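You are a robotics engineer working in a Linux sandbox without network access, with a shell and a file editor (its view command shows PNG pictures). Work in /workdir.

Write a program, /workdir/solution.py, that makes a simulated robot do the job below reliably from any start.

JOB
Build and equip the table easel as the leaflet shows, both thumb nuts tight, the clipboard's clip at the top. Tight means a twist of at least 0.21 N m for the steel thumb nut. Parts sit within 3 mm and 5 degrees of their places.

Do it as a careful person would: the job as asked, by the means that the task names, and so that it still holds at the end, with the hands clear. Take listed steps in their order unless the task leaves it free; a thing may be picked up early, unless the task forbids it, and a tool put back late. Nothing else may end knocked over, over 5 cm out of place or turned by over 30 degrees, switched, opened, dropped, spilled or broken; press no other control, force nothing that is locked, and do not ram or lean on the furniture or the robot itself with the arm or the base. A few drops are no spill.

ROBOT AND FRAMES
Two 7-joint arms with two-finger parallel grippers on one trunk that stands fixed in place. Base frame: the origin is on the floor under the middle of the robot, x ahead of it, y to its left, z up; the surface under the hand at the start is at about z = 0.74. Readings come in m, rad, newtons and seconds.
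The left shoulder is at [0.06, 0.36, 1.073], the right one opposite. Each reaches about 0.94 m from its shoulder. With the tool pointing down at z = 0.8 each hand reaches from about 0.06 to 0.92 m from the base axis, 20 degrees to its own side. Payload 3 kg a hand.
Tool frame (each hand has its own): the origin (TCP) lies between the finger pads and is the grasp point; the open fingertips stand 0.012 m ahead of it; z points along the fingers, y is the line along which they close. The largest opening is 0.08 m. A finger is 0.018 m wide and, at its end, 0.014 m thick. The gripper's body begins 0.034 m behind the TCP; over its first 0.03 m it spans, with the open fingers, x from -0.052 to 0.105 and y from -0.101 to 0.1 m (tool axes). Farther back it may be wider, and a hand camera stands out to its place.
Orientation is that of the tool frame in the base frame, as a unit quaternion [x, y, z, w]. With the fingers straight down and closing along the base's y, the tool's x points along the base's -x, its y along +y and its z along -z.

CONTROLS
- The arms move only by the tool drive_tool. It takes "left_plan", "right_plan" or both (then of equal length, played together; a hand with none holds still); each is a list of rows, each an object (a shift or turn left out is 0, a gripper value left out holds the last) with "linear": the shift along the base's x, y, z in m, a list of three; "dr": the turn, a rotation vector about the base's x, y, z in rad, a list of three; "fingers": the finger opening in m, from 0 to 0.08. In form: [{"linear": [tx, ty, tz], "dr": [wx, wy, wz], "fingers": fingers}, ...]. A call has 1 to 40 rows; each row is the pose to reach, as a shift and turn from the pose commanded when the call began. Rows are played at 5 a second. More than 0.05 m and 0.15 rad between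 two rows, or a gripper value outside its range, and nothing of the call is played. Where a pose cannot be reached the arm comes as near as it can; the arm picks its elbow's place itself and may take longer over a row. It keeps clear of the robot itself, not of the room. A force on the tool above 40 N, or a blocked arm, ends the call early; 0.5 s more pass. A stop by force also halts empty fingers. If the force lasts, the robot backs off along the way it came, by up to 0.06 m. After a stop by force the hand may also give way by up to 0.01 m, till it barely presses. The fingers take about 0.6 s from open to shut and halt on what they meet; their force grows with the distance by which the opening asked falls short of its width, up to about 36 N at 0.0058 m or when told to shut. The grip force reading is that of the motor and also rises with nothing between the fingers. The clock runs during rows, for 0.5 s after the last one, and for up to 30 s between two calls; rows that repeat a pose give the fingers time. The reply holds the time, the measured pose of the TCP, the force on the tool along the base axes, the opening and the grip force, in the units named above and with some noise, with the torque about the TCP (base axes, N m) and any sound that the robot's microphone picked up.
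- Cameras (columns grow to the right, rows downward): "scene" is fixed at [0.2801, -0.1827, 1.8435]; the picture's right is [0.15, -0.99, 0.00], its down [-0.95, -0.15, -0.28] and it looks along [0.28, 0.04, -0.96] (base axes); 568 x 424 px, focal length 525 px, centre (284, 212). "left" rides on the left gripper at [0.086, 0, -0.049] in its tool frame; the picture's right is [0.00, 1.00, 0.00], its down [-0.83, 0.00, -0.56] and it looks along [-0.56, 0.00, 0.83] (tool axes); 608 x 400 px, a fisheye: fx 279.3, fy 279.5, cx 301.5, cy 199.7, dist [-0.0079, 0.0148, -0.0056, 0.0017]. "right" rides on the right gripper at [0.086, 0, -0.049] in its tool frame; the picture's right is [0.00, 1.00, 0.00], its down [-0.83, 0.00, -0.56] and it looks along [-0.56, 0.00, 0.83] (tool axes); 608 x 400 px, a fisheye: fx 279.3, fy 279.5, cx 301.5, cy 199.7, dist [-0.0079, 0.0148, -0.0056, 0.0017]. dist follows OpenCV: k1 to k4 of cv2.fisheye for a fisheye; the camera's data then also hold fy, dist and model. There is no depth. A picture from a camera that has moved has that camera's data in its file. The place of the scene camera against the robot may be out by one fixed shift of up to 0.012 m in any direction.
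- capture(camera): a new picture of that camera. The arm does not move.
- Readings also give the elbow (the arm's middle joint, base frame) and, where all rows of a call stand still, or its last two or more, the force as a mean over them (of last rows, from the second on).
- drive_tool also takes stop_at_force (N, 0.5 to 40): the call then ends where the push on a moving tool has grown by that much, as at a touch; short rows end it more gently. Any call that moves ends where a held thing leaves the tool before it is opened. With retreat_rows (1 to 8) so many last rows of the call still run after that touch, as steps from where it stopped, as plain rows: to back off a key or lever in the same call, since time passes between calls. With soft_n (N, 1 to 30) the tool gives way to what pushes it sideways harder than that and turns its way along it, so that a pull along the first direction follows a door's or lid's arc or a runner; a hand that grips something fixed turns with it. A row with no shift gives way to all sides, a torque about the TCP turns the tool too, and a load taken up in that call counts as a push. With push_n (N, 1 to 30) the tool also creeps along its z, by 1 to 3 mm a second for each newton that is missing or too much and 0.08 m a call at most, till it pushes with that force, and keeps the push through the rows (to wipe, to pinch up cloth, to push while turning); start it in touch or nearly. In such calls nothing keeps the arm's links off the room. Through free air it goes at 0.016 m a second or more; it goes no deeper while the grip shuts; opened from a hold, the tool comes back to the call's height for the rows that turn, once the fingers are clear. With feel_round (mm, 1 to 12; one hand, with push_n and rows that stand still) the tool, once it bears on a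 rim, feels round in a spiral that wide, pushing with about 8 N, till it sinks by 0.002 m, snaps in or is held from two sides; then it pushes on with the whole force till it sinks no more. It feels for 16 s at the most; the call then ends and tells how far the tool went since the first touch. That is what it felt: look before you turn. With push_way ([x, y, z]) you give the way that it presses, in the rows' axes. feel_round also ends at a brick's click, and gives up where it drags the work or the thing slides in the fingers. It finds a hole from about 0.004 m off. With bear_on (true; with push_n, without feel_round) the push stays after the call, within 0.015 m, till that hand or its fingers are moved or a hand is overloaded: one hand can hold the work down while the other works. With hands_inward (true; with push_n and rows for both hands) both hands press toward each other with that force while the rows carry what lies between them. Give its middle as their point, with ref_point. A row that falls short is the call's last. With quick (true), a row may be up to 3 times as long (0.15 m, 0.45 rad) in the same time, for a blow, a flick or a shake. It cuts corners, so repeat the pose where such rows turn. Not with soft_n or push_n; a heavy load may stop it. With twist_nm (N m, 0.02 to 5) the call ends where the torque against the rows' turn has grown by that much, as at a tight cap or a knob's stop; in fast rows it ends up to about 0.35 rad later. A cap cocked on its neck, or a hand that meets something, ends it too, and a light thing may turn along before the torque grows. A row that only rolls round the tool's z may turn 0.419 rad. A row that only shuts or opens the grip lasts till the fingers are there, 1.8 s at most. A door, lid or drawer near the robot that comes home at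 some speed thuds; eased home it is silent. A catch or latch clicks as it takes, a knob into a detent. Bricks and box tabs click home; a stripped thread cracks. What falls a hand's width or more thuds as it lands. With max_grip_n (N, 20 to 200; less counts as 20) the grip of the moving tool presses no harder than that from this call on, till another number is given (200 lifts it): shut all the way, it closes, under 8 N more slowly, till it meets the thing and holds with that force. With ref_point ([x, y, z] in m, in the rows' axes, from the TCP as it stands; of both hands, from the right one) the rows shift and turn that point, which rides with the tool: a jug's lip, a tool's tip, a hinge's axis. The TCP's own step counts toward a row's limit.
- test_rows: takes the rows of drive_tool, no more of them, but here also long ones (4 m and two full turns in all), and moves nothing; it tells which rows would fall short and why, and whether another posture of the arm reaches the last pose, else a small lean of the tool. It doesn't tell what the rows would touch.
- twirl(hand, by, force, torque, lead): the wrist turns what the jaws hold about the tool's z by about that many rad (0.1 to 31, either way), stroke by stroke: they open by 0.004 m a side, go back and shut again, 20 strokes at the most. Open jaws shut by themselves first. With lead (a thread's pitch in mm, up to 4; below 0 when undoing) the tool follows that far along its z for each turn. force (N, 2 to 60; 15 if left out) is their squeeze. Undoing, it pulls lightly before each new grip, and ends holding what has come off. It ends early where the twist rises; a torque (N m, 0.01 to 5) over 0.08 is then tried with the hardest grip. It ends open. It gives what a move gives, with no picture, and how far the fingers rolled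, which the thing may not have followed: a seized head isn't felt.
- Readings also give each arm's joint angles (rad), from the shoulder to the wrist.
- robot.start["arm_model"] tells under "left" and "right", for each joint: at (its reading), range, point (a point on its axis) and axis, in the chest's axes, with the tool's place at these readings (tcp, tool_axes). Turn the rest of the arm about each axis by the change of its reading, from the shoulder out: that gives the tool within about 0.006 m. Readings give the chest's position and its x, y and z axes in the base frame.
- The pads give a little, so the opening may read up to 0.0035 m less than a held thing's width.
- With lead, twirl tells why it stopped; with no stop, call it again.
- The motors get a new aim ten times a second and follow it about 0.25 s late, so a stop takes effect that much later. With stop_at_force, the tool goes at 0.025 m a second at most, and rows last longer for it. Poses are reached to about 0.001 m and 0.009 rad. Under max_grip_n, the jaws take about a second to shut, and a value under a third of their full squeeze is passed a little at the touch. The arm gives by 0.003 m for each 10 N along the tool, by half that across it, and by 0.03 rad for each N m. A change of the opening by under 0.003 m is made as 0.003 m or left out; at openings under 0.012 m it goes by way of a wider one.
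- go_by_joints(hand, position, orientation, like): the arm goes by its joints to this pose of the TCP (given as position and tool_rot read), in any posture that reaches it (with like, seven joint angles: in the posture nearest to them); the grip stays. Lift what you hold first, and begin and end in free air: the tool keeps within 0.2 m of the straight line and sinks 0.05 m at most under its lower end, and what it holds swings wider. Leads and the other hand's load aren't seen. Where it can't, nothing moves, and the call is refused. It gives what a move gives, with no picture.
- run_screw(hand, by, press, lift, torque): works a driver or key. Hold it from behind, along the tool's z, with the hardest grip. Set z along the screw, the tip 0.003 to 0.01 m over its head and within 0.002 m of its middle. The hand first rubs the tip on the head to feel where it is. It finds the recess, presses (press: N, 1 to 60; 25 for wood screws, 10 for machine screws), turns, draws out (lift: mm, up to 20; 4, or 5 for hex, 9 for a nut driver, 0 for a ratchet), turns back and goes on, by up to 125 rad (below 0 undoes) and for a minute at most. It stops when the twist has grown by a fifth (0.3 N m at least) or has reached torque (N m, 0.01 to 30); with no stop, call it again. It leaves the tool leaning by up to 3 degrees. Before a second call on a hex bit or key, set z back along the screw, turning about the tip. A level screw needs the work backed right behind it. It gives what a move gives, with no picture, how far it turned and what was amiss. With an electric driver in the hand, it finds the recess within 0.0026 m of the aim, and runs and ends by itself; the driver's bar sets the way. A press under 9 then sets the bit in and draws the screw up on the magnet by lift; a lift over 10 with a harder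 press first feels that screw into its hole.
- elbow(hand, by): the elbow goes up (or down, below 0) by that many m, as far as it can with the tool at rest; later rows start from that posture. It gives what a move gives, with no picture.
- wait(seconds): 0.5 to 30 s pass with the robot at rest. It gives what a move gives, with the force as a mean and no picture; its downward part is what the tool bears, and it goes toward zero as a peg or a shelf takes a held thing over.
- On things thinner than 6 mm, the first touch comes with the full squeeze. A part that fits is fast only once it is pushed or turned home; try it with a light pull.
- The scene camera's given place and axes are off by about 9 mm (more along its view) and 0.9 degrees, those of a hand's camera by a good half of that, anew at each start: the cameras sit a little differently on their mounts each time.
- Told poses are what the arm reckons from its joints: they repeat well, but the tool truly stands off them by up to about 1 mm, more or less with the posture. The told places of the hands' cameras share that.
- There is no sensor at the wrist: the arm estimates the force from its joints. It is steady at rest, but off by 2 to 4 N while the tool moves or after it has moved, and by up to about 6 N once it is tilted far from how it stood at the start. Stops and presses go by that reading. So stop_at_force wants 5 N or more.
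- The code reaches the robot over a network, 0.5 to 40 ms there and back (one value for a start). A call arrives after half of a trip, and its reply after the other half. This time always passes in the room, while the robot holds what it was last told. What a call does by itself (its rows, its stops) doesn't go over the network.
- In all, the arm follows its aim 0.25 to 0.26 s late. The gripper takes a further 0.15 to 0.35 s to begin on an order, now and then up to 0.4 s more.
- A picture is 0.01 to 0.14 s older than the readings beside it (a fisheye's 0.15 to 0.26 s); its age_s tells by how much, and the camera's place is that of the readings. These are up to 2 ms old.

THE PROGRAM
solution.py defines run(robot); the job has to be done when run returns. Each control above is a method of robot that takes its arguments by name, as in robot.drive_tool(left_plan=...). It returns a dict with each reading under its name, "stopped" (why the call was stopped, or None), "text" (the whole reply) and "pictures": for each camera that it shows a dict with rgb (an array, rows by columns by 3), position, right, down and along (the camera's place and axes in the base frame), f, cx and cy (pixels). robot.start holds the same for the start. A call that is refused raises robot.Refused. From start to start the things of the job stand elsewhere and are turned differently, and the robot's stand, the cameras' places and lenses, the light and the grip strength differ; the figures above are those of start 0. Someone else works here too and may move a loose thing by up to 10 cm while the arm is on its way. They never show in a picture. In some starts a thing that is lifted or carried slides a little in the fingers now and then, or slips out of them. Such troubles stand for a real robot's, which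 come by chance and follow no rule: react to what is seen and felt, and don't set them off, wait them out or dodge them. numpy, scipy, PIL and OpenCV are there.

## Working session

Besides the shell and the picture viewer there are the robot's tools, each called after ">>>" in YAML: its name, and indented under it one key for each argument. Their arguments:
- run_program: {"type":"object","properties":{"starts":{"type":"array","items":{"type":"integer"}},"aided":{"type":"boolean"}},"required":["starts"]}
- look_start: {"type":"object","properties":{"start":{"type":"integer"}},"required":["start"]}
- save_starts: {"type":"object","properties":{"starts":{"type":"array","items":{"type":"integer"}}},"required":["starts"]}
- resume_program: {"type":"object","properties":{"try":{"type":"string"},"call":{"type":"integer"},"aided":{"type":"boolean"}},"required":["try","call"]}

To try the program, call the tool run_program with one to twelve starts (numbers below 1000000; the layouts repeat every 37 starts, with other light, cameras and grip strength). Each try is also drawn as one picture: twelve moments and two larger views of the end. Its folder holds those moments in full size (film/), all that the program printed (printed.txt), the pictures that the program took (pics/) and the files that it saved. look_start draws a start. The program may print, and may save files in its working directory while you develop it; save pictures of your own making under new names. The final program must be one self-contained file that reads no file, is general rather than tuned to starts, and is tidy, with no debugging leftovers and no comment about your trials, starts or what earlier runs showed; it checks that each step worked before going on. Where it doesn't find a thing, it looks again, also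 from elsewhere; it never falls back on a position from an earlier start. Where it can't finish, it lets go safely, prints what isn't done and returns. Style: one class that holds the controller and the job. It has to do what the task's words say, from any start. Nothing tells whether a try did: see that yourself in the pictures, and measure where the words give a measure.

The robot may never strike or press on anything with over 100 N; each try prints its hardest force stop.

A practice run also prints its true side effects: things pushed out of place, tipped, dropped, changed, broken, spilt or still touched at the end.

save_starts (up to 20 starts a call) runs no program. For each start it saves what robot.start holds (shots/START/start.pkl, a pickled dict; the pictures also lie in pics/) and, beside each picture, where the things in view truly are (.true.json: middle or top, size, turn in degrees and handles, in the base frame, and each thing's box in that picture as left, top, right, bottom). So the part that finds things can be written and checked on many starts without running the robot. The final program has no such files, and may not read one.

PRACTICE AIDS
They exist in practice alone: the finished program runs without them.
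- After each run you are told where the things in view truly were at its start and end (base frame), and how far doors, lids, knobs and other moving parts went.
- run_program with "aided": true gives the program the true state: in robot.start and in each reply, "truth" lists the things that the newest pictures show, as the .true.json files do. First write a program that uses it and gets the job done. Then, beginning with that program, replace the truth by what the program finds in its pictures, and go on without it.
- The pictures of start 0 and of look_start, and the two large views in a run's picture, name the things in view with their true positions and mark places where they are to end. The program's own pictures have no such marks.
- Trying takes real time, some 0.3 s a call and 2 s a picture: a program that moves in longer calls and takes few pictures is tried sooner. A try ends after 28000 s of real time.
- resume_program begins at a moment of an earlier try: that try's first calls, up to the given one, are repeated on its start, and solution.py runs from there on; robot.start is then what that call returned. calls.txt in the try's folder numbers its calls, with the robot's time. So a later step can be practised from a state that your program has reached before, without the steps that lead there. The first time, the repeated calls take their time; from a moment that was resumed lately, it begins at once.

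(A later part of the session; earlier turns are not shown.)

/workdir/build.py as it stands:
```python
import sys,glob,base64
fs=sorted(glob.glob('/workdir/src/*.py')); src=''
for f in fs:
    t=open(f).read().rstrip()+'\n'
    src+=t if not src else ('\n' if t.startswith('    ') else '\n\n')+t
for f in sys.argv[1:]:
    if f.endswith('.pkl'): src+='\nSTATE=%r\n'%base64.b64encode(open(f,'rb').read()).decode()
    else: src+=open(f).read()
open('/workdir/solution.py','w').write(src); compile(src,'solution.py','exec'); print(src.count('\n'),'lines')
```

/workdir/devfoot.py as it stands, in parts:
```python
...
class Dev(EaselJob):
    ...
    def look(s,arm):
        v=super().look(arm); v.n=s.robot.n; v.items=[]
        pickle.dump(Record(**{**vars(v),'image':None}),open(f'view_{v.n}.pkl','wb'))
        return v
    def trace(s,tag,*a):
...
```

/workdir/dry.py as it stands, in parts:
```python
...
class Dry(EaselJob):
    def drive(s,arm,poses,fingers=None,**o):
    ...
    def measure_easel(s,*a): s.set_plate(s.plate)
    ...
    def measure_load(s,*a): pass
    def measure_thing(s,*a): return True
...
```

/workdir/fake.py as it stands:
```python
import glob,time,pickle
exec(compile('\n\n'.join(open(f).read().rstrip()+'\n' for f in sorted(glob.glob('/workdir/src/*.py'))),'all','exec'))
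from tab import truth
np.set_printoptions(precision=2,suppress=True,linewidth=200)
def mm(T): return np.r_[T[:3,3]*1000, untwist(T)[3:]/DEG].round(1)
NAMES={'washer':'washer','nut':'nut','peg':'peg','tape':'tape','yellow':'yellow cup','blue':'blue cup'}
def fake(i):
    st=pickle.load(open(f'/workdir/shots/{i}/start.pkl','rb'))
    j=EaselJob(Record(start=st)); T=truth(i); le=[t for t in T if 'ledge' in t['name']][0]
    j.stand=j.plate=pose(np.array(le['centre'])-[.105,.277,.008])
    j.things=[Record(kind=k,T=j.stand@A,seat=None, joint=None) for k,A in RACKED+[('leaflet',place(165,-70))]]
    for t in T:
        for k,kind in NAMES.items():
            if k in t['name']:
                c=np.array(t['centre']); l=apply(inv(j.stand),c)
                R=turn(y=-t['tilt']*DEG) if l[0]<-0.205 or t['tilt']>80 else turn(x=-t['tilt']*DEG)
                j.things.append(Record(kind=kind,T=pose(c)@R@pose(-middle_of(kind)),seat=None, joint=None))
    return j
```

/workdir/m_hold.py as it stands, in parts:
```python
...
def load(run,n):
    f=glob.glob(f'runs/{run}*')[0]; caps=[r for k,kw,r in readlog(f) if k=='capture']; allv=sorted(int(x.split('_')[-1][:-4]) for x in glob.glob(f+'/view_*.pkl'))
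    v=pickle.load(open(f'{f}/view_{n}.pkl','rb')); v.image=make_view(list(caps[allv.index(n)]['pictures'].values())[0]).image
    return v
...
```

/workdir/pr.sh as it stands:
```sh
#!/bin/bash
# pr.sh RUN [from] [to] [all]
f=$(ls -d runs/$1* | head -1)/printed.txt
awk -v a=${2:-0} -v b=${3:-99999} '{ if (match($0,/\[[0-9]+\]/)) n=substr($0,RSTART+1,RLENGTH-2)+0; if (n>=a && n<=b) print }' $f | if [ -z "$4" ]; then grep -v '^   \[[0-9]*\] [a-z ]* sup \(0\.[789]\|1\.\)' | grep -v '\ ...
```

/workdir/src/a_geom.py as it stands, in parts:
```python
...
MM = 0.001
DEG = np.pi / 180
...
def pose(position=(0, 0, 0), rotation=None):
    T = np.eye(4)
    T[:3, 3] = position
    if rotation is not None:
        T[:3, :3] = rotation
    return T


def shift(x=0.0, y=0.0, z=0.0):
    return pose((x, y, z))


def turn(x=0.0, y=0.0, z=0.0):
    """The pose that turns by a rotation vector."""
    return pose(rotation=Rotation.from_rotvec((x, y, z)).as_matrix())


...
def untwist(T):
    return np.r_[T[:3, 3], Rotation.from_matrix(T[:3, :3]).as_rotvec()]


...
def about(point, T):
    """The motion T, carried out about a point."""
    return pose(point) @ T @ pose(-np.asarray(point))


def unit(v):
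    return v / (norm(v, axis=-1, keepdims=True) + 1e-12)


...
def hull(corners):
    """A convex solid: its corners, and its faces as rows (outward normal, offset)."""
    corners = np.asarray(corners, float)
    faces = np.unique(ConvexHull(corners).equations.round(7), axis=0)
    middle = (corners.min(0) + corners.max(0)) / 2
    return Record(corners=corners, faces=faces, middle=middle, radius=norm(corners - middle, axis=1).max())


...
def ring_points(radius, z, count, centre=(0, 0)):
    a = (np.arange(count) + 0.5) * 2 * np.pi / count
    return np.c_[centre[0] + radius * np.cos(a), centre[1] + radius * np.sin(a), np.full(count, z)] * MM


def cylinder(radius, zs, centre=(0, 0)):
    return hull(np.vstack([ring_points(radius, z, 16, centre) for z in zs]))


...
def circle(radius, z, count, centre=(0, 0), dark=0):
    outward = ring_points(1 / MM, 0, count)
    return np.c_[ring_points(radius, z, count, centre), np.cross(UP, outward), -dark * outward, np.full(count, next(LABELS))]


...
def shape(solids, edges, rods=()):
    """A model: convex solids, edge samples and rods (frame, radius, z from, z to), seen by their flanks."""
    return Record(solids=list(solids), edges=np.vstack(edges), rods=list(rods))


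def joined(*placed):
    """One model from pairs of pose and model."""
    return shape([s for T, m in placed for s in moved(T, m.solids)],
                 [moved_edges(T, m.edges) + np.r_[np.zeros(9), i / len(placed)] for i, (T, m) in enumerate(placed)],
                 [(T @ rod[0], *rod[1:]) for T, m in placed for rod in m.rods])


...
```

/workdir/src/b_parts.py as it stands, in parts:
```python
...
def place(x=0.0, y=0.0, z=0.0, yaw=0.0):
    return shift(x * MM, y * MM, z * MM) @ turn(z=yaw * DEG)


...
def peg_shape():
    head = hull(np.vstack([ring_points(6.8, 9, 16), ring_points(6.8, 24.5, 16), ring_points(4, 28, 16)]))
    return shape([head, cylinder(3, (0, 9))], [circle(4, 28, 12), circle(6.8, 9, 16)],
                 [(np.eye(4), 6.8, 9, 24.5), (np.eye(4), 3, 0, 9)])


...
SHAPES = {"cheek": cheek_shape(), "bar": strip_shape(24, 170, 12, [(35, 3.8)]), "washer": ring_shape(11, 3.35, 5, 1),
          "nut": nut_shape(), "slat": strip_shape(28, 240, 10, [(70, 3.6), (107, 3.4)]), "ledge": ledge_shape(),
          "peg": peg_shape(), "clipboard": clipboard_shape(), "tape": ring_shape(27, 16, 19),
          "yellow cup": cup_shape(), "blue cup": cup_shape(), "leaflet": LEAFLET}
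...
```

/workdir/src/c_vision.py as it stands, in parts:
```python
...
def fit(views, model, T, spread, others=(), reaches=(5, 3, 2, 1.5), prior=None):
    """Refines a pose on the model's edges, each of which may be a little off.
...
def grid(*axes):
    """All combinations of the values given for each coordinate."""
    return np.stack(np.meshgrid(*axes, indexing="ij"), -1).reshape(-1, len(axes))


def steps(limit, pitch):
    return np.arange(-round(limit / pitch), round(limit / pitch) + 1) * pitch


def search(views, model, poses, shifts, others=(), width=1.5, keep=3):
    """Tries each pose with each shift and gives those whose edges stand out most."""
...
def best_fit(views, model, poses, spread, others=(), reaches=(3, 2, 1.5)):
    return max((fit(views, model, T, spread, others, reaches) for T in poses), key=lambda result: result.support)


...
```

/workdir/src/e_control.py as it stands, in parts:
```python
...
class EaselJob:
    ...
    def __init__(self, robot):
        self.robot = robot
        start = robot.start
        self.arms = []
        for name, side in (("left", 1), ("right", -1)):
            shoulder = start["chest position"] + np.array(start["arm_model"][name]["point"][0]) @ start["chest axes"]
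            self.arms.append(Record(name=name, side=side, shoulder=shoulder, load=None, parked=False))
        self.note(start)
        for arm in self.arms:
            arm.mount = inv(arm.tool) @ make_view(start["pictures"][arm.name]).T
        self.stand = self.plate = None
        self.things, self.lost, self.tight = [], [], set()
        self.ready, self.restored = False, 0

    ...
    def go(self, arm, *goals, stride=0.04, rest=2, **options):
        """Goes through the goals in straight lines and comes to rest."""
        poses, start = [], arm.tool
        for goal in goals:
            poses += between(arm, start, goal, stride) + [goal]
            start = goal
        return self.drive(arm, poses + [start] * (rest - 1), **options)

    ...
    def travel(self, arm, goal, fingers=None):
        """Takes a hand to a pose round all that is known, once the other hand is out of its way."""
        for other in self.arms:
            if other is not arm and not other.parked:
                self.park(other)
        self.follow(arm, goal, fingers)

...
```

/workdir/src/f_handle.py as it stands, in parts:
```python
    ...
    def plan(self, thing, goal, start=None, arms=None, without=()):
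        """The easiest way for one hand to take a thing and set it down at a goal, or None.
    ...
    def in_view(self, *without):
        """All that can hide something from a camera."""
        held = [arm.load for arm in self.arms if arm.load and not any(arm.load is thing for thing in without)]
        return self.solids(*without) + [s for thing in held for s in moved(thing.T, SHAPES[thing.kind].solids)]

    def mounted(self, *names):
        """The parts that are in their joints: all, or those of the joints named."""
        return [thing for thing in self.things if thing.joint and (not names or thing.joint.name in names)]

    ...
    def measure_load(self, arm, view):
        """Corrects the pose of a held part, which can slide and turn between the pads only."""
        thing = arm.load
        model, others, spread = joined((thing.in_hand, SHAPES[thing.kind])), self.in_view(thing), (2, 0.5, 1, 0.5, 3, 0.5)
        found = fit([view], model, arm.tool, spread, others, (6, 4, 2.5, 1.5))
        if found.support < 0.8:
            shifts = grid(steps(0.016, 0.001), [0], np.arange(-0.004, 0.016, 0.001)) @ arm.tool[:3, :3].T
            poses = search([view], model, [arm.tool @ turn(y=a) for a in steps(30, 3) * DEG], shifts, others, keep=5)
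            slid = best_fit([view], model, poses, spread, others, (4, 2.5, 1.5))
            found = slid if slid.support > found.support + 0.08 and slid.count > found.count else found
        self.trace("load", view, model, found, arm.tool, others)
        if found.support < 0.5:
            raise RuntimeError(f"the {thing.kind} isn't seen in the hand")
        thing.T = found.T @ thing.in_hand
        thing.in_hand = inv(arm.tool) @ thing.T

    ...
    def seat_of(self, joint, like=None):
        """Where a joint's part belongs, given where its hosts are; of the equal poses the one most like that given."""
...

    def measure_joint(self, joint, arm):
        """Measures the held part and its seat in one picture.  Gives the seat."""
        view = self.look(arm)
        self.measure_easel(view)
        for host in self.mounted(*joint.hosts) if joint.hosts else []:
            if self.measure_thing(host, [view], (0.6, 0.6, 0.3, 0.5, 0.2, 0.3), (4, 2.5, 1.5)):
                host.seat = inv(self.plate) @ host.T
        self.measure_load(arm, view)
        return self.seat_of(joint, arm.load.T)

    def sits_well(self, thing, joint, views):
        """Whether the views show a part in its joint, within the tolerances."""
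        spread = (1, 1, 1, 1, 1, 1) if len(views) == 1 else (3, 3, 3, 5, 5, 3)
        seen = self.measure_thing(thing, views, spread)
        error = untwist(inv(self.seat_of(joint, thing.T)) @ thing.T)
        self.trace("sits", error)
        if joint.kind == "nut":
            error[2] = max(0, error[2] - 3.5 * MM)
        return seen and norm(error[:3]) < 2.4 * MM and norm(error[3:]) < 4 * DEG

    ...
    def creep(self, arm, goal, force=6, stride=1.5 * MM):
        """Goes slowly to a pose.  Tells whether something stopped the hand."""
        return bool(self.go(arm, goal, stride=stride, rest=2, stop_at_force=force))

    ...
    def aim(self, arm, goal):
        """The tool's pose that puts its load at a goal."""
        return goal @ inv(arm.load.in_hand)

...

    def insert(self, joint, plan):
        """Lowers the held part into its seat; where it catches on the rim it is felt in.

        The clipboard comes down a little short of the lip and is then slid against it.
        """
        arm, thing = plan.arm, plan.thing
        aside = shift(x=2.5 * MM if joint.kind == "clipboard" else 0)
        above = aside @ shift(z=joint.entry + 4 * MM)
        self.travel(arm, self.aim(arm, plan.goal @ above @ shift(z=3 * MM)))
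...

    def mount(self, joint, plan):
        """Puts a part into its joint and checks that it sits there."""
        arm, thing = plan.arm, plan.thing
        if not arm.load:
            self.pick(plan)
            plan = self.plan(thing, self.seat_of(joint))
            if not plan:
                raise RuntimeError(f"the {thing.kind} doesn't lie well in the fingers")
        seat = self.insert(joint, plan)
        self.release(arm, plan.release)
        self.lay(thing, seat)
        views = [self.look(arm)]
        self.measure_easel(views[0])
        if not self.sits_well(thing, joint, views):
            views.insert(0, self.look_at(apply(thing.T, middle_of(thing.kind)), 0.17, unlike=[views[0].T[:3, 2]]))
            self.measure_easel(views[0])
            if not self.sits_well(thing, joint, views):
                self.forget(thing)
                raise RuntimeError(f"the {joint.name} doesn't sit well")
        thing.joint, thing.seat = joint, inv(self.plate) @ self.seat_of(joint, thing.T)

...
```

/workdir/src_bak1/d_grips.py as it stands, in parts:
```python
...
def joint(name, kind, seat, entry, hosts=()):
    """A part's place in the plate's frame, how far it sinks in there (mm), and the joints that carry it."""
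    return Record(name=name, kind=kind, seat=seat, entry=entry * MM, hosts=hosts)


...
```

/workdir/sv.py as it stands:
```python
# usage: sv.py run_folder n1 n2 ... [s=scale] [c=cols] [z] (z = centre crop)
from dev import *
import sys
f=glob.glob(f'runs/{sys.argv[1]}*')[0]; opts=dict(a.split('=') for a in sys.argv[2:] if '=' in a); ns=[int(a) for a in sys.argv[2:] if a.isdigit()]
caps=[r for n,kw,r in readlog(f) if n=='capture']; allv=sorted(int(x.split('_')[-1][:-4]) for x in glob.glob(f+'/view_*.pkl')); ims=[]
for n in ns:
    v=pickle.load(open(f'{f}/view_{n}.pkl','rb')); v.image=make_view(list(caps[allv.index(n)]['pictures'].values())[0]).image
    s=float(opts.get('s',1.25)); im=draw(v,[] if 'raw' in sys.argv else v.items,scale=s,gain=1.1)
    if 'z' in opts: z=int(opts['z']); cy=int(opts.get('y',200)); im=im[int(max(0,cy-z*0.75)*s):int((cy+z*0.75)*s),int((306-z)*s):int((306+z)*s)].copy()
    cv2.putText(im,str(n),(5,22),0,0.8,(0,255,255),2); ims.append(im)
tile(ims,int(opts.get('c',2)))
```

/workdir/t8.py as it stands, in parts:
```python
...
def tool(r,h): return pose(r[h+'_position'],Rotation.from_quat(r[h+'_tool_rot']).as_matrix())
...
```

View /workdir/v/m1.png

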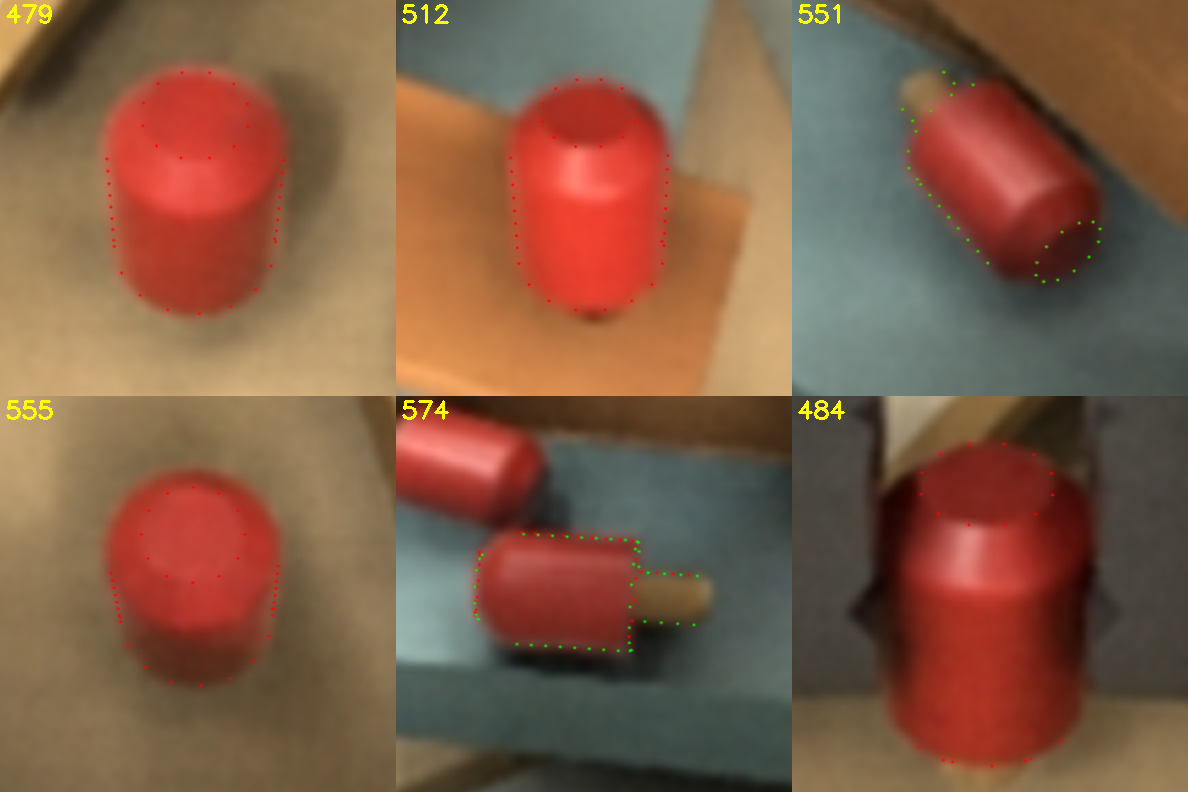

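```bash
cd /workdir && ps aux | grep -c 'dry.py'; ps aux | grep dry.py | head -3; cat dry.py; cat t5.py; python t5.py 2>&1 | cut -c1-200 | head -40
```

```text
2
agent     4301  0.0  0.0   4320  2632 ?        S    05:22   0:00 grep dry.py
import sys,traceback
from fake import *
VERB='-v' in sys.argv
class Dry(EaselJob):
    def drive(s,arm,poses,fingers=None,**o):
        arm.parked=False
        for A,B in zip([arm.tool]+poses,poses):
            if norm((A-B)[:3,3])>0.0501 or norm(untwist(A@inv(B))[3:])>0.1501: s.log.append(f'BIGROW {sys._getframe(1).f_code.co_name} {mm(inv(A)@B)}')
        st=max(posture(arm,T).stretch for T in poses)
        if st>0.714: s.log.append(f'REACH {st:.3f} {sys._getframe(2).f_code.co_name}')
        s.t+=len(poses)*0.2+0.6; arm.tool=poses[-1]
        if fingers is not None: arm.opening=fingers or s.expect
        if arm.load: arm.load.T=arm.tool@arm.load.in_hand
    def pick(s,plan): s.expect=plan.grip.width; s.log.append(f'{plan.thing.kind[:4]}:{plan.arm.name[0]}') if VERB else 0; super().pick(plan); s.expect=0
    def look(s,arm): return Record(T=arm.tool@arm.mount,tool=arm.tool)
    def measure_easel(s,*a): s.set_plate(s.plate)
    def persist(s,a,b,c=2): super().persist(a,b,c+2)
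    def measure_load(s,*a): pass
    def measure_thing(s,*a): return True
    def trace(s,tag,*a):
        if tag in('shelve',): s.log.append(f'shelve {a[0]} {a[1][0]} {a[2][:3].round().astype(int)}')
        if tag=='drag': s.log.append(f'drag {a[0]} {a[1][0]} {(a[2][:2]*1000).round()}')
        if tag=='way': s.log.append(f'PLATE {a[1][[0,1,5]]}')
        if tag=='stroke' and (a[1]<16 or VERB): s.log.append(f'stroke {a[0][0]} {a[1]}')
        if tag=='DONE' and VERB: print(f'  {a[0]} t={s.t:.0f} cpu={time.process_time()-s.c0:.0f}',s.log); s.log.clear()
for i in map(int,[a for a in sys.argv[1:] if a.isdigit()]):
    j=fake(i); j.__class__=Dry; j.log=[]; j.t=0; j.ready=True; j.expect=0; j.c0=time.process_time(); j.robot.Refused=KeyError
    print(i,mm(j.plate)[:2],flush=True)
    try: j.run()
    except Exception: traceback.print_exc()
    print(f'   t={j.t:.0f} cpu={time.process_time()-j.c0:.0f}','; '.join(j.log),flush=True)
from t3 import *
for i in range(37):
    T=truth(i); le=[t for t in T if 'ledge' in t['name']][0]; K=np.array(le['centre'])*1000-[105,277,8]
    print(i,K[:2].round().astype(int),' '.join(f"{k[:3]}({(c*1000-K)[0]:.0f},{(c*1000-K)[1]:.0f},{(c*1000-K)[2]:.0f}{'' if tilt<3 else ' T%d'%tilt})" for k,c,tilt in sorted(loose(i),key=lambda x:x[0])))
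0 [ 625 -127] blu(-84,427,4 T16) nut(-139,98,-8) nut(-170,-70,-8) peg(-48,-232,-2) peg(-112,-219,-2) tap(-141,182,-7) was(13,209,-14) was(-183,-6,-14) yel(-187,277,7)
1 [775 -77] blu(-223,361,4 T19) nut(-170,-8,-8) nut(-220,-144,-15 T14) peg(-138,-170,-2) peg(-46,-263,-2) tap(-160,187,-7) was(-156,54,-14) was(-47,258,-14) yel(-146,288,7)
2 [775 -77] blu(-219,383,5 T24) nut(-170,-8,-8) nut(-178,-90,-8) peg(-114,-237,-2) peg(-184,-301,-2) tap(-175,175,-7) was(-170,107,-14) was(-153,30,-14) yel(-160,279,7)
3 [775  23] blu(-194,376,7) nut(-170,-8,-8) nut(-203,-58,-8) peg(-55,-283,-2) peg(-196,-302,-2) tap(-134,194,-7) was(8,254,-14) was(-192,139,-14) yel(-160,279,7)
4 [575 -77] blu(-87,421,5 T24) nut(-170,-8,-8) nut(-155,-60,-8) peg(-202,-253,-2) peg(-123,-245,-2) tap(-158,209,-7) was(-140,95,-14) was(-187,123,-14) yel(-160,279,7)
5 [675 -27] blu(-159,426,4 T17) nut(-170,-8,-8) nut(-161,-61,-8) peg(-205,-178,-2) peg(-195,-250,-2) tap(-194,182,-7) was(-137,200,-14) was(-192,72,-14) yel(-160,279,7)
6 [775  23] blu(-180,379,7) nut(-192,-4,-8) nut(-170,-70,-8) peg(-20,-224,-2) peg(-141,-221,-2) tap(-192,180,-7) was(-111,154,-14) was(-46,184,-14) yel(-141,264,7)
7 [775 -77] blu(-111,426,4 T18) nut(-170,-8,-8) nut(-187,-86,-8) peg(-14,-226,-2) peg(-201,-314,-2) tap(-160,187,-7) was(-94,180,-14) was(-195,48,-14) yel(-148,286,7)
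8 [725 -77] blu(-114,401,7) nut(-170,-8,-8) nut(-170,-70,-8) peg(-186,-284,-2) peg(-198,-220,-2) tap(-160,187,-7) was(-58,202,-14) was(-176,119,-14) yel(-138,283,7)
9 [675 -77] blu(-150,396,7) nut(-170,-8,-8) nut(-226,-78,-12 T90) peg(-175,-143,3) peg(29,-238,-2) tap(-166,173,-7) was(-160,106,-14) was(-181,36,-14) yel(-160,279,7)
10 [ 625 -127] blu(-160,367,7) nut(-171,51,-8) nut(-202,-101,-8) peg(32,-235,-2) peg(-204,-159,-2) tap(-179,148,-7) was(12,150,-14) was(-80,151,-14) yel(-150,266,7)
11 [725  23] blu(-223,381,4 T18) nut(-192,-23,-8) nut(-170,-70,-8) peg(-112,-299,-2) peg(-157,-182,3) tap(-160,187,-7) was(6,296,-14) was(-108,162,-14) yel(-160,279,7)
12 [675 -77] blu(-191,408,7) nut(-172,-21,-8) nut(-157,-108,-8) peg(-128,-268,-2) peg(-140,-162,-2) tap(-160,187,-7) was(16,362,-14) was(-175,89,-14) yel(-162,264,7)
13 [675 -77] blu(-194,426,4 T18) nut(-188,7,-8) nut(-220,-129,-15 T14) peg(-151,-197,-2) peg(-195,-282,-2) tap(-160,187,-7) was(-170,107,-14) was(-88,167,-14) yel(-184,281,7)
14 [ 825 -127] blu(-201,378,7) nut(-170,-8,-8) nut(-203,-88,-8) peg(-152,-155,-2) peg(-181,-264,-2) tap(-151,197,-7) was(-105,359,-14) was(-170,52,-14) yel(-160,279,7)
15 [ 725 -177] blu(-187,381,7) nut(-173,-24,-8) nut(-225,-94,-12 T90) peg(-174,-225,-2) peg(-108,-226,-2) tap(-168,212,-7) was(-174,93,-14) was(-107,286,-14) yel(-189,287,7)
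16 [725 -77] blu(-159,426,4 T18) nut(-186,-8,-8) nut(-221,-55,-14 T33) peg(-97,-222,-2) peg(-141,-170,-9 T90) tap(-153,177,-7) was(-170,107,-14) was(-170,52,-14) yel(-160,279,7)
17 [675 -27] blu(-81,409,7) nut(-174,4,-8) nut(-218,-116,-13 T53) peg(-201,-323,-2) peg(-170,-226,-2) tap(-186,200,-7) was(-153,125,-14) was(-156,-52,-14) yel(-186,300,7)
18 [ 775 -127] blu(-160,367,7) nut(-170,-8,-8) nut(-158,-102,-8) peg(-157,-175,3) peg(-46,-276,-2) tap(-160,187,-7) was(-104,179,-14) was(-170,52,-14) yel(-160,279,7)
19 [ 775 -127] blu(-102,424,4 T19) nut(-160,48,-8) nut(-157,-78,-8) peg(-51,-251,-2) peg(46,-221,-2) tap(-142,179,-7) was(-173,-12,-14) was(-44,188,-14) yel(-178,268,7)
20 [ 675 -127] blu(-133,372,7) nut(-170,-8,-8) nut(-193,-79,-8) peg(-156,-183,3 T4) peg(16,-232,-2) tap(-160,187,-7) was(66,268,-14) was(-194,113,-14) yel(-146,264,7)
21 [825  23] blu(-197,389,7) nut(-170,-8,-8) nut(-209,-140,-8) peg(-149,-183,-2) peg(-52,-265,-2) tap(-174,178,-7) was(-185,90,-14) was(-170,52,-14) yel(-175,288,7)
22 [ 775 -127] blu(-193,369,7) nut(-170,-8,-8) nut(-189,-72,-8) peg(-113,-299,-2) peg(-175,-193,3) tap(-138,172,-7) was(-66,161,-14) was(-174,60,-14) yel(-160,279,7)
23 [ 775 -177] blu(-163,401,7) nut(-170,-8,-8) nut(-199,-57,-8) peg(-187,-300,-2) peg(-153,-170,-2) tap(-160,187,-7) was(-190,50,-14) was(-104,202,-14) yel(-160,279,7)
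24 [675 -77] blu(-192,364,7) nut(-170,-8,-8) nut(-170,-70,-8) peg(-116,-246,-2) peg(-32,-224,-2) tap(-175,52,-7) was(-144,161,-14) was(18,300,-14) yel(-193,263,7)
25 [ 825 -127] blu(-197,403,7) nut(-170,-8,-8) nut(-218,-53,-13 T52) peg(-8,-240,-2) peg(-189,-245,-2) tap(-160,187,-7) was(-58,196,-14) was(-153,83,-14) yel(-163,305,7)
26 [675 -77] blu(-174,401,7) nut(-170,-8,-8) nut(-208,-63,-8) peg(-29,-236,-2) peg(-145,-217,-2) tap(-160,187,-7) was(-193,265,-14) was(-164,86,-14) yel(-171,327,7)
27 [675  23] blu(-190,394,7) nut(-154,-10,-8) nut(-189,-110,-8) peg(-202,-241,-2) peg(-187,-286,-2) tap(-189,207,-7) was(6,251,-14) was(-175,123,-14) yel(-160,279,7)
28 [775 -77] blu(-171,427,3 T16) nut(-170,-8,-8) nut(-167,-106,-8) peg(-194,-289,-2) peg(-112,-226,-2) tap(-151,213,-7) was(-61,155,-14) was(-155,156,-14) yel(-137,320,7)
29 [775 -77] blu(-142,404,7) nut(-170,-8,-8) nut(-170,-70,-8) peg(-84,-220,-2) peg(-50,-260,-2) tap(-160,187,-7) was(-170,107,-14) was(-170,52,-14) yel(-165,269,7)
30 [625 -27] blu(-220,342,5 T22) nut(-170,-8,-8) nut(-218,-153,-13 T53) peg(-112,-220,-2) peg(-127,-262,-2) tap(-160,187,-7) was(-140,93,-14) was(-184,43,-14) yel(-137,263,7)
31 [ 675 -127] blu(-144,390,7) nut(-154,34,-8) nut(-181,-105,-8) peg(-198,-237,-2) peg(-47,-250,-2) tap(-168,249,-7) was(-135,315,-14) was(-58,151,-14) yel(181,328,-2)
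32 [675 -27] blu(-181,378,7) nut(-170,-8,-8) nut(-209,-67,-8) peg(27,-225,-2) peg(71,-239,-2) tap(-160,187,-7) was(-158,91,-14) was(6,209,-14) yel(-177,263,7)
33 [ 725 -177] blu(-224,381,4 T18) nut(-191,37,-8) nut(-170,-70,-8) peg(104,-238,-2) peg(-204,-287,-2) tap(-160,187,-7) was(-156,87,-14) was(15,277,-14) yel(-160,279,7)
34 [675 -77] blu(-220,397,5 T21) nut(-170,-8,-8) nut(-170,-70,-8) peg(-114,-302,-2) peg(-49,-241,-2) tap(-160,187,-7) was(-178,338,-14) was(-170,52,-14) yel(-136,263,7)
35 [725 -27] blu(-219,397,5 T23) nut(-153,-11,-8) nut(-155,-97,-8) peg(-56,-253,-2) peg(15,-240,-2) tap(-150,180,-7) was(-186,48,-14) was(-75,149,-14) yel(-148,264,7)
36 [675 -77] blu(-104,405,7) nut(-162,56,-8) nut(-208,-101,-8) peg(-117,-267,-2) peg(-140,-199,-2) tap(-186,168,-7) was(-170,107,-14) was(-89,156,-14) yel(-165,258,7)
```

```bash
cd /workdir && pkill -f dry.py; tail -5 v/d1.txt | cut -c1-300; cp -r src src_bak2 && python - <<'E'
import re
def sub(f,a,b,n=1):
    s=open('src/'+f).read(); assert s.count(a)>=1,(f,a); open('src/'+f,'w').write(s.replace(a,b) if n==0 else s.replace(a,b,n))
sub('b_parts.py','''    head = hull(np.vstack([ring_points(6.8, 9, 16), ring_points(6.8, 24.5, 16), ring_points(4, 28, 16)]))
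    return shape([head, cylinder(3, (0, 9))], [circle(4, 28, 12), circle(6.8, 9, 16)],
                 [(np.eye(4), 6.8, 9, 24.5), (np.eye(4), 3, 0, 9)])''','''    head = hull(np.vstack([ring_points(6.8, 9, 16), ring_points(6.8, 24.2, 16), ring_points(4, 28, 16)]))
    return shape([head, cylinder(3, (0, 9))], [circle(4, 28, 12), circle(6.8, 24.2, 12), circle(6.8, 9, 16)],
                 [(np.eye(4), 6.8, 9, 24.2), (np.eye(4), 3, 0, 9)])''')
sub('f_handle.py','''        """Corrects the pose of a held part, which can slide and turn between the pads only."""
        thing = arm.load
        model, others, spread = joined((thing.in_hand, SHAPES[thing.kind])), self.in_view(thing), (2, 0.5, 1, 0.5, 3, 0.5)
        found = fit([view], model, arm.tool, spread, others, (6, 4, 2.5, 1.5))
        if found.support < 0.8:
            shifts = grid(steps(0.016, 0.001), [0], np.arange(-0.004, 0.016, 0.001)) @ arm.tool[:3, :3].T
            poses = search([view], model, [arm.tool @ turn(y=a) for a in steps(30, 3) * DEG], shifts, others, keep=5)
            slid = best_fit([view], model, poses, spread, others, (4, 2.5, 1.5))
            found = slid if slid.support > found.support + 0.08 and slid.count > found.count else found
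''','''        """Corrects the pose of a held part.  It is taken to sit fast unless it has plainly slid or turned between the pads."""
        thing = arm.load
        model, others, loose = joined((thing.in_hand, SHAPES[thing.kind])), self.in_view(thing), (2, 0.5, 1, 0.5, 3, 0.5)
        found = fit([view], model, arm.tool, (0.6, 0.15, 0.12, 0.25, 0.35, 0.3), others, (4, 2.5, 1.5))
        if found.support < 0.8 or norm((found.T - arm.tool)[:3, 3]) > 0.9 * MM:
            shifts = grid(steps(0.016, 0.001), [0], np.arange(-0.004, 0.016, 0.001)) @ arm.tool[:3, :3].T
            poses = search([view], model, [arm.tool @ turn(y=a) for a in steps(30, 3) * DEG], shifts, others, keep=5)
            for starts, reaches in (([arm.tool], (6, 4, 2.5, 1.5)), (poses, (4, 2.5, 1.5))):
                slid = best_fit([view], model, starts, loose, others, reaches)
                found = slid if slid.support > found.support + 0.06 and slid.count > found.count else found
''')
s=open('src/f_handle.py').read()
a=s.index('    def measure_joint('); b=s.index('    def sits_well(')
s=s[:a]+'''    def measure_joint(self, joint, arm):
        """Measures the held part and its seat in one picture.  Gives the seat."""
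        view = self.look(arm)
        self.measure_easel(view)
        for host in self.mounted(*joint.hosts) if joint.hosts else []:
            if self.measure_thing(host, [view], (0.6, 0.6, 0.3, 0.5, 0.2, 0.3), (4, 2.5, 1.5)):
                host.seat = inv(self.plate) @ host.T
            elif len(joint.hosts) == 1:
                self.doubted.append(host)
                raise RuntimeError(f"the {host.joint.name} isn't seen in its place")
        self.measure_load(arm, view)
        return self.seat_of(joint, arm.load.T)

'''+s[b:]
a=s.index('    def insert('); b=s.index('    def mount(')
s=s[:a]+'''    def hover(self, joint, arm, above):
        """Brings the held part to a pose given in its seat's frame, measuring both anew after each move.  Gives the seat."""
        for _ in range(5):
            seat = self.measure_joint(joint, arm)
            error = untwist(inv(seat @ above) @ arm.load.T)
            self.trace("error", error)
            if norm(error[:2]) < 0.55 * MM and norm(error[3:]) < 0.7 * DEG and -1.5 * MM < error[2] < 4 * MM:
                break
            if norm(error[3:]) > 5 * DEG and not self.plan(arm.load, seat):
                raise RuntimeError(f"the {joint.kind} has turned in the fingers")
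            self.go(arm, self.aim(arm, seat @ above), stride=5 * MM, rest=3)
        return seat

    def press_in(self, joint, arm, seat):
        """Lowers the held part into its seat; where it catches on the rim it is felt in."""
        for force in (6, 9):
            self.creep(arm, self.aim(arm, seat @ shift(z=-MM)), force)
            self.trace("after", untwist(inv(seat) @ arm.load.T), arm.force)
            if (inv(seat) @ arm.load.T)[2, 3] < 1.8 * MM:
                return
        self.drive(arm, [arm.tool] * 2, push_n=8, push_way=(-seat[:3, 2]).tolist(), feel_round=3)
        self.trace("felt", untwist(inv(seat) @ arm.load.T), self.robot.last["text"][-300:], arm.force)

    def ease_in(self, joint, arm, seat):
        """Lowers a peg step by step.  Tells whether it went in.

        The slat's free end bears no force: if the peg catches on the rim, the slat is seen to tip.
        The peg's tip then lies on it, which tells how far along the line of sight the peg really is.
        """
        peg, slat = arm.load, self.mounted(*joint.hosts)[0]
        fulcrum = seat @ place(0, -np.sign(joint.seat[1, 3]) * 31, -1)
        model = joined((inv(fulcrum) @ slat.T, SHAPES[slat.kind]))
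        for depth in np.array([-1.5, -0.3, 0.8, 1.9, 3.0, 4.2]) * MM:
            self.go(arm, self.aim(arm, seat @ shift(z=joint.entry - depth)), stride=1.5 * MM, rest=3)
            view, others = self.look(arm), self.in_view(slat)
            found = best_fit([view], model, [fulcrum @ turn(x=a) for a in steps(3, 1.5) * DEG], (0.5, 0.5, 0.15, 2, 0.2, 0.3), others)
            self.trace("tip", view, model, found, fulcrum, others)
            self.trace("step", untwist(inv(seat) @ peg.T), arm.force)
            if found.support < 0.6 or abs(untwist(inv(fulcrum) @ found.T)[3]) > 1.2 * DEG:
                top, sight = found.T @ shift(z=10 * MM), unit((peg.T - view.T)[:3, 3])
                miss = np.clip((inv(top) @ peg.T)[2, 3] / -(sight @ top[:3, 2]), -1.5 * MM, 1.5 * MM)
                peg.in_hand = inv(arm.tool) @ pose(0.7 * miss * sight * (found.support > 0.6)) @ peg.T
                self.trace("caught", miss / MM)
                return False
        self.go(arm, self.aim(arm, seat @ shift(z=0.6 * MM)), stride=1.5 * MM, rest=3)
        return True

    def insert(self, joint, plan):
        """Puts the held part into its seat.  The clipboard comes down a little short of the lip and is slid against it."""
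        arm, thing = plan.arm, plan.thing
        aside = shift(x=2.5 * MM if joint.kind == "clipboard" else 0)
        above = aside @ shift(z=joint.entry + 4 * MM)
        self.travel(arm, self.aim(arm, plan.goal @ above @ shift(z=3 * MM)))
        for attempt in range(6):
            seat = self.hover(joint, arm, above)
            if joint.kind != "peg":
                self.press_in(joint, arm, seat @ aside)
                if joint.kind == "clipboard":
                    self.go(arm, self.aim(arm, seat), stride=MM)
            elif not self.ease_in(joint, arm, seat @ about((0.5 * MM * (attempt > 1), 0, 0), turn(z=2.4 * attempt)) @ turn(z=-2.4 * attempt)):
                self.go(arm, pose(7 * MM * seat[:3, 2]) @ arm.tool, stride=MM, rest=3)
                continue
            seat = self.measure_joint(joint, arm)
            error = untwist(inv(seat) @ thing.T)
            self.trace("seated", error)
            if error[2] < (3.5 if joint.kind == "nut" else 2.2) * MM and norm(error[:2]) < 2.5 * MM and norm(error[3:]) < 3 * DEG:
                return seat
            self.go(arm, self.aim(arm, seat @ above @ shift(*error[:2], 2 * MM)), stride=4 * MM, rest=3)
        raise RuntimeError(f"the {joint.name} didn't go into its seat")

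'''+s[b:]
open('src/f_handle.py','w').write(s)
sub('f_handle.py','''            elif not self.ease_in(joint, arm, seat @ about((0.5 * MM * (attempt > 1), 0, 0), turn(z=2.4 * attempt)) @ turn(z=-2.4 * attempt)):''','''            elif not self.ease_in(joint, arm, seat @ shift(*0.6 * MM * (attempt > 1) * np.array([np.cos(2.4 * attempt), np.sin(2.4 * attempt)]))):''')
sub('e_control.py','self.things, self.lost, self.tight = [], [], set()','self.things, self.lost, self.doubted, self.tight = [], [], [], set()')
E
cat > x2.py <<'E'
class X(Dev):
    k=0
    def ease_in(s,joint,arm,seat):
        s.k+=1
        off={1:(2.0,0),2:(0,1.3),4:(-1.2,0)}.get(s.k,(0,0)); print('OFFSET',off)
        return super().ease_in(joint,arm,seat@place(*off))
def run(robot):
    j=X(robot); j.doubted=[]; j.run()
E
python build.py devfoot.py x2.py runs/022_start1/state_476.pkl
```

```text
   t=192 cpu=76 PLATE [-85.  -20.   32.5]; shelve washer r [-97 -15   0]; shelve nut r [-34  12   0]; shelve nut r [ -94 -108    0]
20 [ 675. -127.]
The easel is built and equipped.
   t=916 cpu=116 shelve slat l [-70 271  -6]
22 [ 775. -127.]
1988 lines
```

>>> resume_program:
  try: "022_start1"
  call: 476
  aided: true

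```text
start 1: the program ran to its end; ended at 1201 s after 103 calls; force stops 0; side effects: none; picture: runs/023_start1/film.png
truly, at the start (base frame, m): black clamp bar middle [0.695, 0.2, 0.765], turned -90.0 degrees; lipped easel ledge middle [0.88, 0.2, 0.773], turned -90.0 degrees; easel cheek middle [0.69, -0.435, 0.802], turned 180.0 degrees; easel slat middle [0.755, 0.2, 0.764], turned -90.0 degrees; red stop peg middle [0.637, -0.247, 0.763], turned -17.0 degrees; nylon washer middle [0.619, -0.023, 0.751], turned -160.0 degrees; blue water cup middle [0.552, 0.284, 0.769], turned 15.0 degrees; easel cheek middle [0.62, -0.435, 0.802], turned 180.0 degrees; easel slat middle [0.816, 0.2, 0.764], turned -90.0 degrees; red stop peg middle [0.729, -0.34, 0.763], turned -101.0 degrees; nylon washer middle [0.728, 0.181, 0.751], turned 136.0 degrees; yellow water cup middle [0.629, 0.211, 0.772], turned -5.0 degrees; green low-tack tape middle [0.615, 0.11, 0.758], turned -90.0 degrees; sketch clipboard middle [0.82, -0.435, 0.771], turned -90.0 degrees; steel thumb nut middle [0.605, -0.085, 0.757], turned -90.0 degrees; steel thumb nut middle [0.555, -0.221, 0.75], turned -60.0 degrees
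truly, at the end (base frame, m): black clamp bar middle [0.73, -0.005, 0.787], turned -38.0 degrees; lipped easel ledge middle [0.612, -0.158, 0.809], turned -38.0 degrees; easel cheek middle [0.618, -0.036, 0.802], turned -38.0 degrees; easel slat middle [0.651, -0.108, 0.823], turned -38.0 degrees; red stop peg middle [0.771, -0.128, 0.855], turned 3.0 degrees; nylon washer middle [0.703, 0.016, 0.795], turned -72.0 degrees; blue water cup middle [0.551, 0.284, 0.769], turned 14.0 degrees; easel cheek middle [0.728, -0.122, 0.801], turned -38.0 degrees; easel slat middle [0.689, -0.059, 0.845], turned -38.0 degrees; red stop peg middle [0.602, 0.004, 0.855], turned -50.0 degrees; nylon washer middle [0.758, -0.026, 0.795], turned -81.0 degrees; yellow water cup middle [0.629, 0.211, 0.772], turned -5.0 degrees; green low-tack tape middle [0.615, 0.11, 0.758], turned -90.0 degrees; sketch clipboard middle [0.821, -0.434, 0.771], turned -90.0 degrees; steel thumb nut middle [0.703, 0.016, 0.806], turned -110.0 degrees; steel thumb nut middle [0.758, -0.027, 0.806], turned 5.0 degrees
.13  0.06  0.39] doubt [0.15 0.23 0.12]
   [542] step [-0.54  0.56  4.87  0.17  0.16  0.27] [-3.4 -0.1  0.7]
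   [544] easel     sup 0.78 n 517 d [-0.33 -0.28 -0.05 -0.07  0.2  -0.01] doubt [0.07 0.05 0.04]
   [544] slat      sup 0.97 n 139 d [-0.23  0.16  0.12 -0.01  0.02  0.55] doubt [0.21 0.22 0.12]
   [544] load      sup 0.88 n 16 d [-0.02  0.01 -0.    0.04 -0.03 -0.01] doubt [0.22 0.08 0.11]
   [544] seated [ 0.01 -0.84  0.54  0.17 -0.06  0.  ]
   [547] easel     sup 0.81 n 622 d [ 0.13  0.15 -0.11  0.09 -0.03 -0.03] doubt [0.07 0.06 0.05]
   [547] peg       sup 0.92 n 33 d [-0.01 -0.57  0.02  0.28 -0.29  0.  ] doubt [0.43 0.68 0.54]
   [547] sits [-0.01 -0.57  0.02  0.28 -0.29  0.  ]
== [547] t=1129 cpu=13 right peg TRUE d=[ 0.5  1.4 -0.5] tilt 20 vs 20
   [549] clipboard sup 0.87 n 166 d [-0.33 -1.05  1.35 -0.08 -0.04 -0.04] doubt [0.24 0.13 0.13]
   [554] load      sup 0.78 n 118 d [ 0.03 -0.08 -0.08  0.    0.05  0.04] doubt [0.2  0.09 0.1 ]
   [556] easel     sup 0.30 n 8 d [-4.67 13.76 -0.3   0.06  0.07 12.04] doubt [1.53 1.44 0.41]
trouble: the easel isn't seen where it was
   [556] recover
   [558] load      sup 0.75 n 114 d [-0.06  0.03 -0.08  0.02 -0.05  0.03] doubt [0.2  0.09 0.1 ]
   [560] easel     sup 1.00 n 1 d [ 13.9   -2.28  -1.01   0.     0.07 -11.94] doubt [1.92 1.46 0.68]
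   [560] ledge     sup 0.00 n 0 d [ 0.  0.  0. -0.  0.  0.] doubt [0.6 0.6 0.3]
trouble: the ledge isn't seen in its place
   [560] recover
   [562] load      sup 0.72 n 110 d [ 0.08 -0.01 -0.06 -0.   -0.03  0.  ] doubt [0.2  0.09 0.09]
   [562] shelve clipboard right [  45000. -357000.   -6000.       0.       0.      -0.] [58400.    -150.   24100.      -1.15  -712.76    -8.02]
   [564] load      sup 0.71 n 109 d [ 0.28 -0.17 -0.01 -0.05 -0.01 -0.05] doubt [0.2  0.09 0.09]
   [569] clipboard sup 0.83 n 158 d [ 0.67 -0.49  1.24 -0.03 -0.04 -0.06] doubt [0.24 0.13 0.13]
   [569] recover
trouble: the clipboard is out of reach wherever the plate stands
   [570] recover
trouble: the clipboard is out of reach wherever the plate stands
   [571] recover
trouble: the clipboard is out of reach wherever the plate stands
   [572] recover
trouble: the clipboard is out of reach wherever the plate stands
   [573] recover
trouble: the clipboard is out of reach wherever the plate stands
   [574] recover
trouble: the clipboard is out of reach wherever the plate stands
giving up: a step failed too often
   [575] recover
   [577] recover
not done: clipboard, tape, yellow cup, blue cup
```

```bash
cd /workdir && ./pr.sh 023 0 547 all | grep -v 'easel sup\|load sup\|slat sup' ; cat v/d1.txt | sed -n '/^16 /,$p' | cut -c1-250; python sv.py 023 549 554 556 560 s=1 c=2
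```

```text
 [479] peg sup 0.91 n 44 d [-0.52 -0.08 0.26 0.18 0.54 -0. ] 
 [486] error [ 0.13 -0.14 2.12 2.53 1.68 -0.04]
 [488] error [-0.12 -0.09 0.05 0.04 -0.18 0. ]
OFFSET (2.0, 0)
 [490] tip sup 0.94 n 40 d [-0.05 -0.34 0. -0.53 -0.01 -0.06] 
 [490] step [-0.38 -0.29 9.86 0.1 0.32 -0.09] [-0.2 -0.5 0.7]
 [492] tip sup 0.93 n 43 d [-0.24 -0.08 -0.04 -0.12 0. 0.06] 
 [492] step [-0.16 0.75 10. 0.04 -0.18 0. ] [ 0. -1. 0.3]
 [494] tip sup 0.89 n 36 d [-0.2 -0.02 -0.03 -0.16 -0.02 0.03] 
 [494] step [-0.59 -0.36 7.49 -0.49 0. 0.12] [-0.5 -0.1 1.4]
 [496] tip sup 0.92 n 38 d [ 0.14 -0.07 -0.01 -0.08 -0.01 -0.32] 
 [496] step [ 0.21 -0.17 7.6 0.07 -0.02 0. ] [-1.5 -2.5 1.5]
 [498] tip sup 0.88 n 32 d [ 0.26 -0.02 -0.01 -1.81 -0.03 -0.32] 
 [498] step [-0.05 0.21 6.43 0.13 -0.12 -0.01] [-1.6 -3.2 1.4]
 [498] caught -1.5
 [500] error [ 1.64 0.88 0.53 0.22 0.48 -0. ]
 [502] error [ 0.14 0.31 0.28 0.08 0. -0. ]
OFFSET (0, 1.3)
 [504] tip sup 0.88 n 29 d [-0.29 0.2 -0.02 0.11 0.03 0.04] 
 [504] step [-1. 0.17 10.5 0.08 0. -0. ] [0.6 0. 0.7]
 [506] tip sup 0.93 n 36 d [-0.01 -0.09 -0. 0.06 -0.01 0.05] 
 [506] step [ 0.78 -0.61 8.8 0.08 0. -0. ] [-2.7 -1.2 0.5]
 [508] tip sup 0.94 n 29 d [-0.04 -0.1 0. -0.17 0.01 -0. ] 
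 [508] step [-0.4 0.72 8.16 0.08 0. -0. ] [-0.9 -0.8 1.4]
 [510] tip sup 0.83 n 25 d [ 0.15 -0.23 0.03 -0.34 0. -0.05] 
 [510] step [-0.04 -0.15 7.18 0.08 0. -0. ] [-1.3 -0.9 1.1]
 [512] tip sup 0.97 n 30 d [ 0.17 -0.17 0.01 -0.97 -0.01 0.05] 
 [512] step [ 0.45 -0.49 6.58 -0.61 -0.36 0.23] [-1.4 -0.7 1.5]
 [514] tip sup 0.92 n 23 d [-0.46 0.03 -0.01 -0.32 -0.03 -0.01] 
 [514] step [-0.76 0.44 4.35 0.06 0.01 -0.11] [-0.4 -0.8 0.8]
 [516] seated [-0.15 1.09 0.53 0.13 0.25 -0. ]
 [519] peg sup 0.90 n 36 d [-0.38 0.29 0.31 -0.44 -0.26 -0. ] 
 [519] sits [-0.38 0.29 0.31 -0.44 -0.26 -0. ]
== [519] t=1097 cpu=9 left peg TRUE d=[ 2.2 0.3 -1.1] tilt 20 vs 20
 [521] peg sup 0.88 n 43 d [ 0.66 -0.37 0.77 -0.38 0.26 0. ] 
 [528] error [-0.3 -3.23 3.79 -0.52 0.39 0. ]
 [530] error [-0.03 -0.41 0.3 -0.37 -0.13 -0. ]
OFFSET (0, 0)
 [532] tip sup 0.95 n 145 d [-0.14 0.19 0.03 -0.01 0.06 -0. ] 
 [532] step [-0.28 0.16 10.71 0.01 0.13 -0.2 ] [-1.6 0.4 0.7]
 [534] tip sup 0.93 n 138 d [ 0.02 0.28 0.05 -0.03 0.09 -0.01] 
 [534] step [ 0.32 -0.04 9.27 0.33 -0.28 0.33] [-2.4 -0.2 -0.1]
 [536] tip sup 0.94 n 138 d [-0.01 0.11 -0.01 -0.05 0.08 -0.13] 
 [536] step [-0.37 -0.55 8.31 -0.01 0.13 -0.36] [-1.3 -0.2 -0.6]
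 [538] tip sup 0.96 n 140 d [-0.05 0.9 0.09 -0.13 0.11 0.43] 
 [538] step [ 0.15 0.6 6.98 -0.38 -0.13 -0.16] [-1.9 0. -0.7]
 [540] tip sup 0.94 n 137 d [-0.12 0.29 0.04 -0.08 0.05 0.43] 
 [540] step [-0.01 -0.39 6.04 0.17 0.16 0.27] [-3.1 0.2 1.2]
 [542] tip sup 0.96 n 138 d [-0.33 0.47 0.03 -0.13 0.06 0.39] 
 [542] step [-0.54 0.56 4.87 0.17 0.16 0.27] [-3.4 -0.1 0.7]
 [544] seated [ 0.01 -0.84 0.54 0.17 -0.06 0. ]
 [547] peg sup 0.92 n 33 d [-0.01 -0.57 0.02 0.28 -0.29 0. ] 
 [547] sits [-0.01 -0.57 0.02 0.28 -0.29 0. ]
== [547] t=1129 cpu=13 right peg TRUE d=[ 0.5 1.4 -0.5] tilt 20 vs 20
16 [725. -77.]
trouble: the right peg is out of reach wherever the plate stands
trouble: the right peg is out of reach wherever the plate stands
trouble: the right peg is out of reach wherever the plate stands
trouble: the right peg is out of reach wherever the plate stands
giving up: a step failed too often
not done: right peg, clipboard, tape, yellow cup, blue cup
   t=826 cpu=79 PLATE [-50. -25.  25.]; shelve peg r [-127 -224  -16]; shelve washer r [-97   9   0]; shelve nut r [-34 -12   0]
17 [675. -27.]
The easel is built and equipped.
   t=943 cpu=112 PLATE [-25.    0.    7.5]; PLATE [0. 0. 0.]
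18 [ 775. -127.]
The easel is built and equipped.
   t=1022 cpu=101 PLATE [-85.  -20.   32.5]; shelve washer r [-97   9   0]; shelve nut r [-34 -12   0]; shelve nut r [ -94 -108    0]; drag ledge l [-50.   0.]; PLATE [-85.  -15.   47.5]; PLATE [-35. -15.   0.]; PLATE [0. 0. 0.]
19 [ 775. -127.]
trouble: the right washer is out of reach wherever the plate stands
trouble: the right washer is out of reach wherever the plate stands
trouble: the right washer is out of reach wherever the plate stands
trouble: the right washer is out of reach wherever the plate stands
giving up: a step failed too often
not done: right washer, left nut, right nut, middle slat, top slat, ledge, left peg, right peg, clipboard, tape, yellow cup, blue cup
   t=192 cpu=76 PLATE [-85.  -20.   32.5]; shelve washer r [-97 -15   0]; shelve nut r [-34  12   0]; shelve nut r [ -94 -108    0]
20 [ 675. -127.]
The easel is built and equipped.
   t=916 cpu=116 shelve slat l [-70 271  -6]
22 [ 775. -127.]
```

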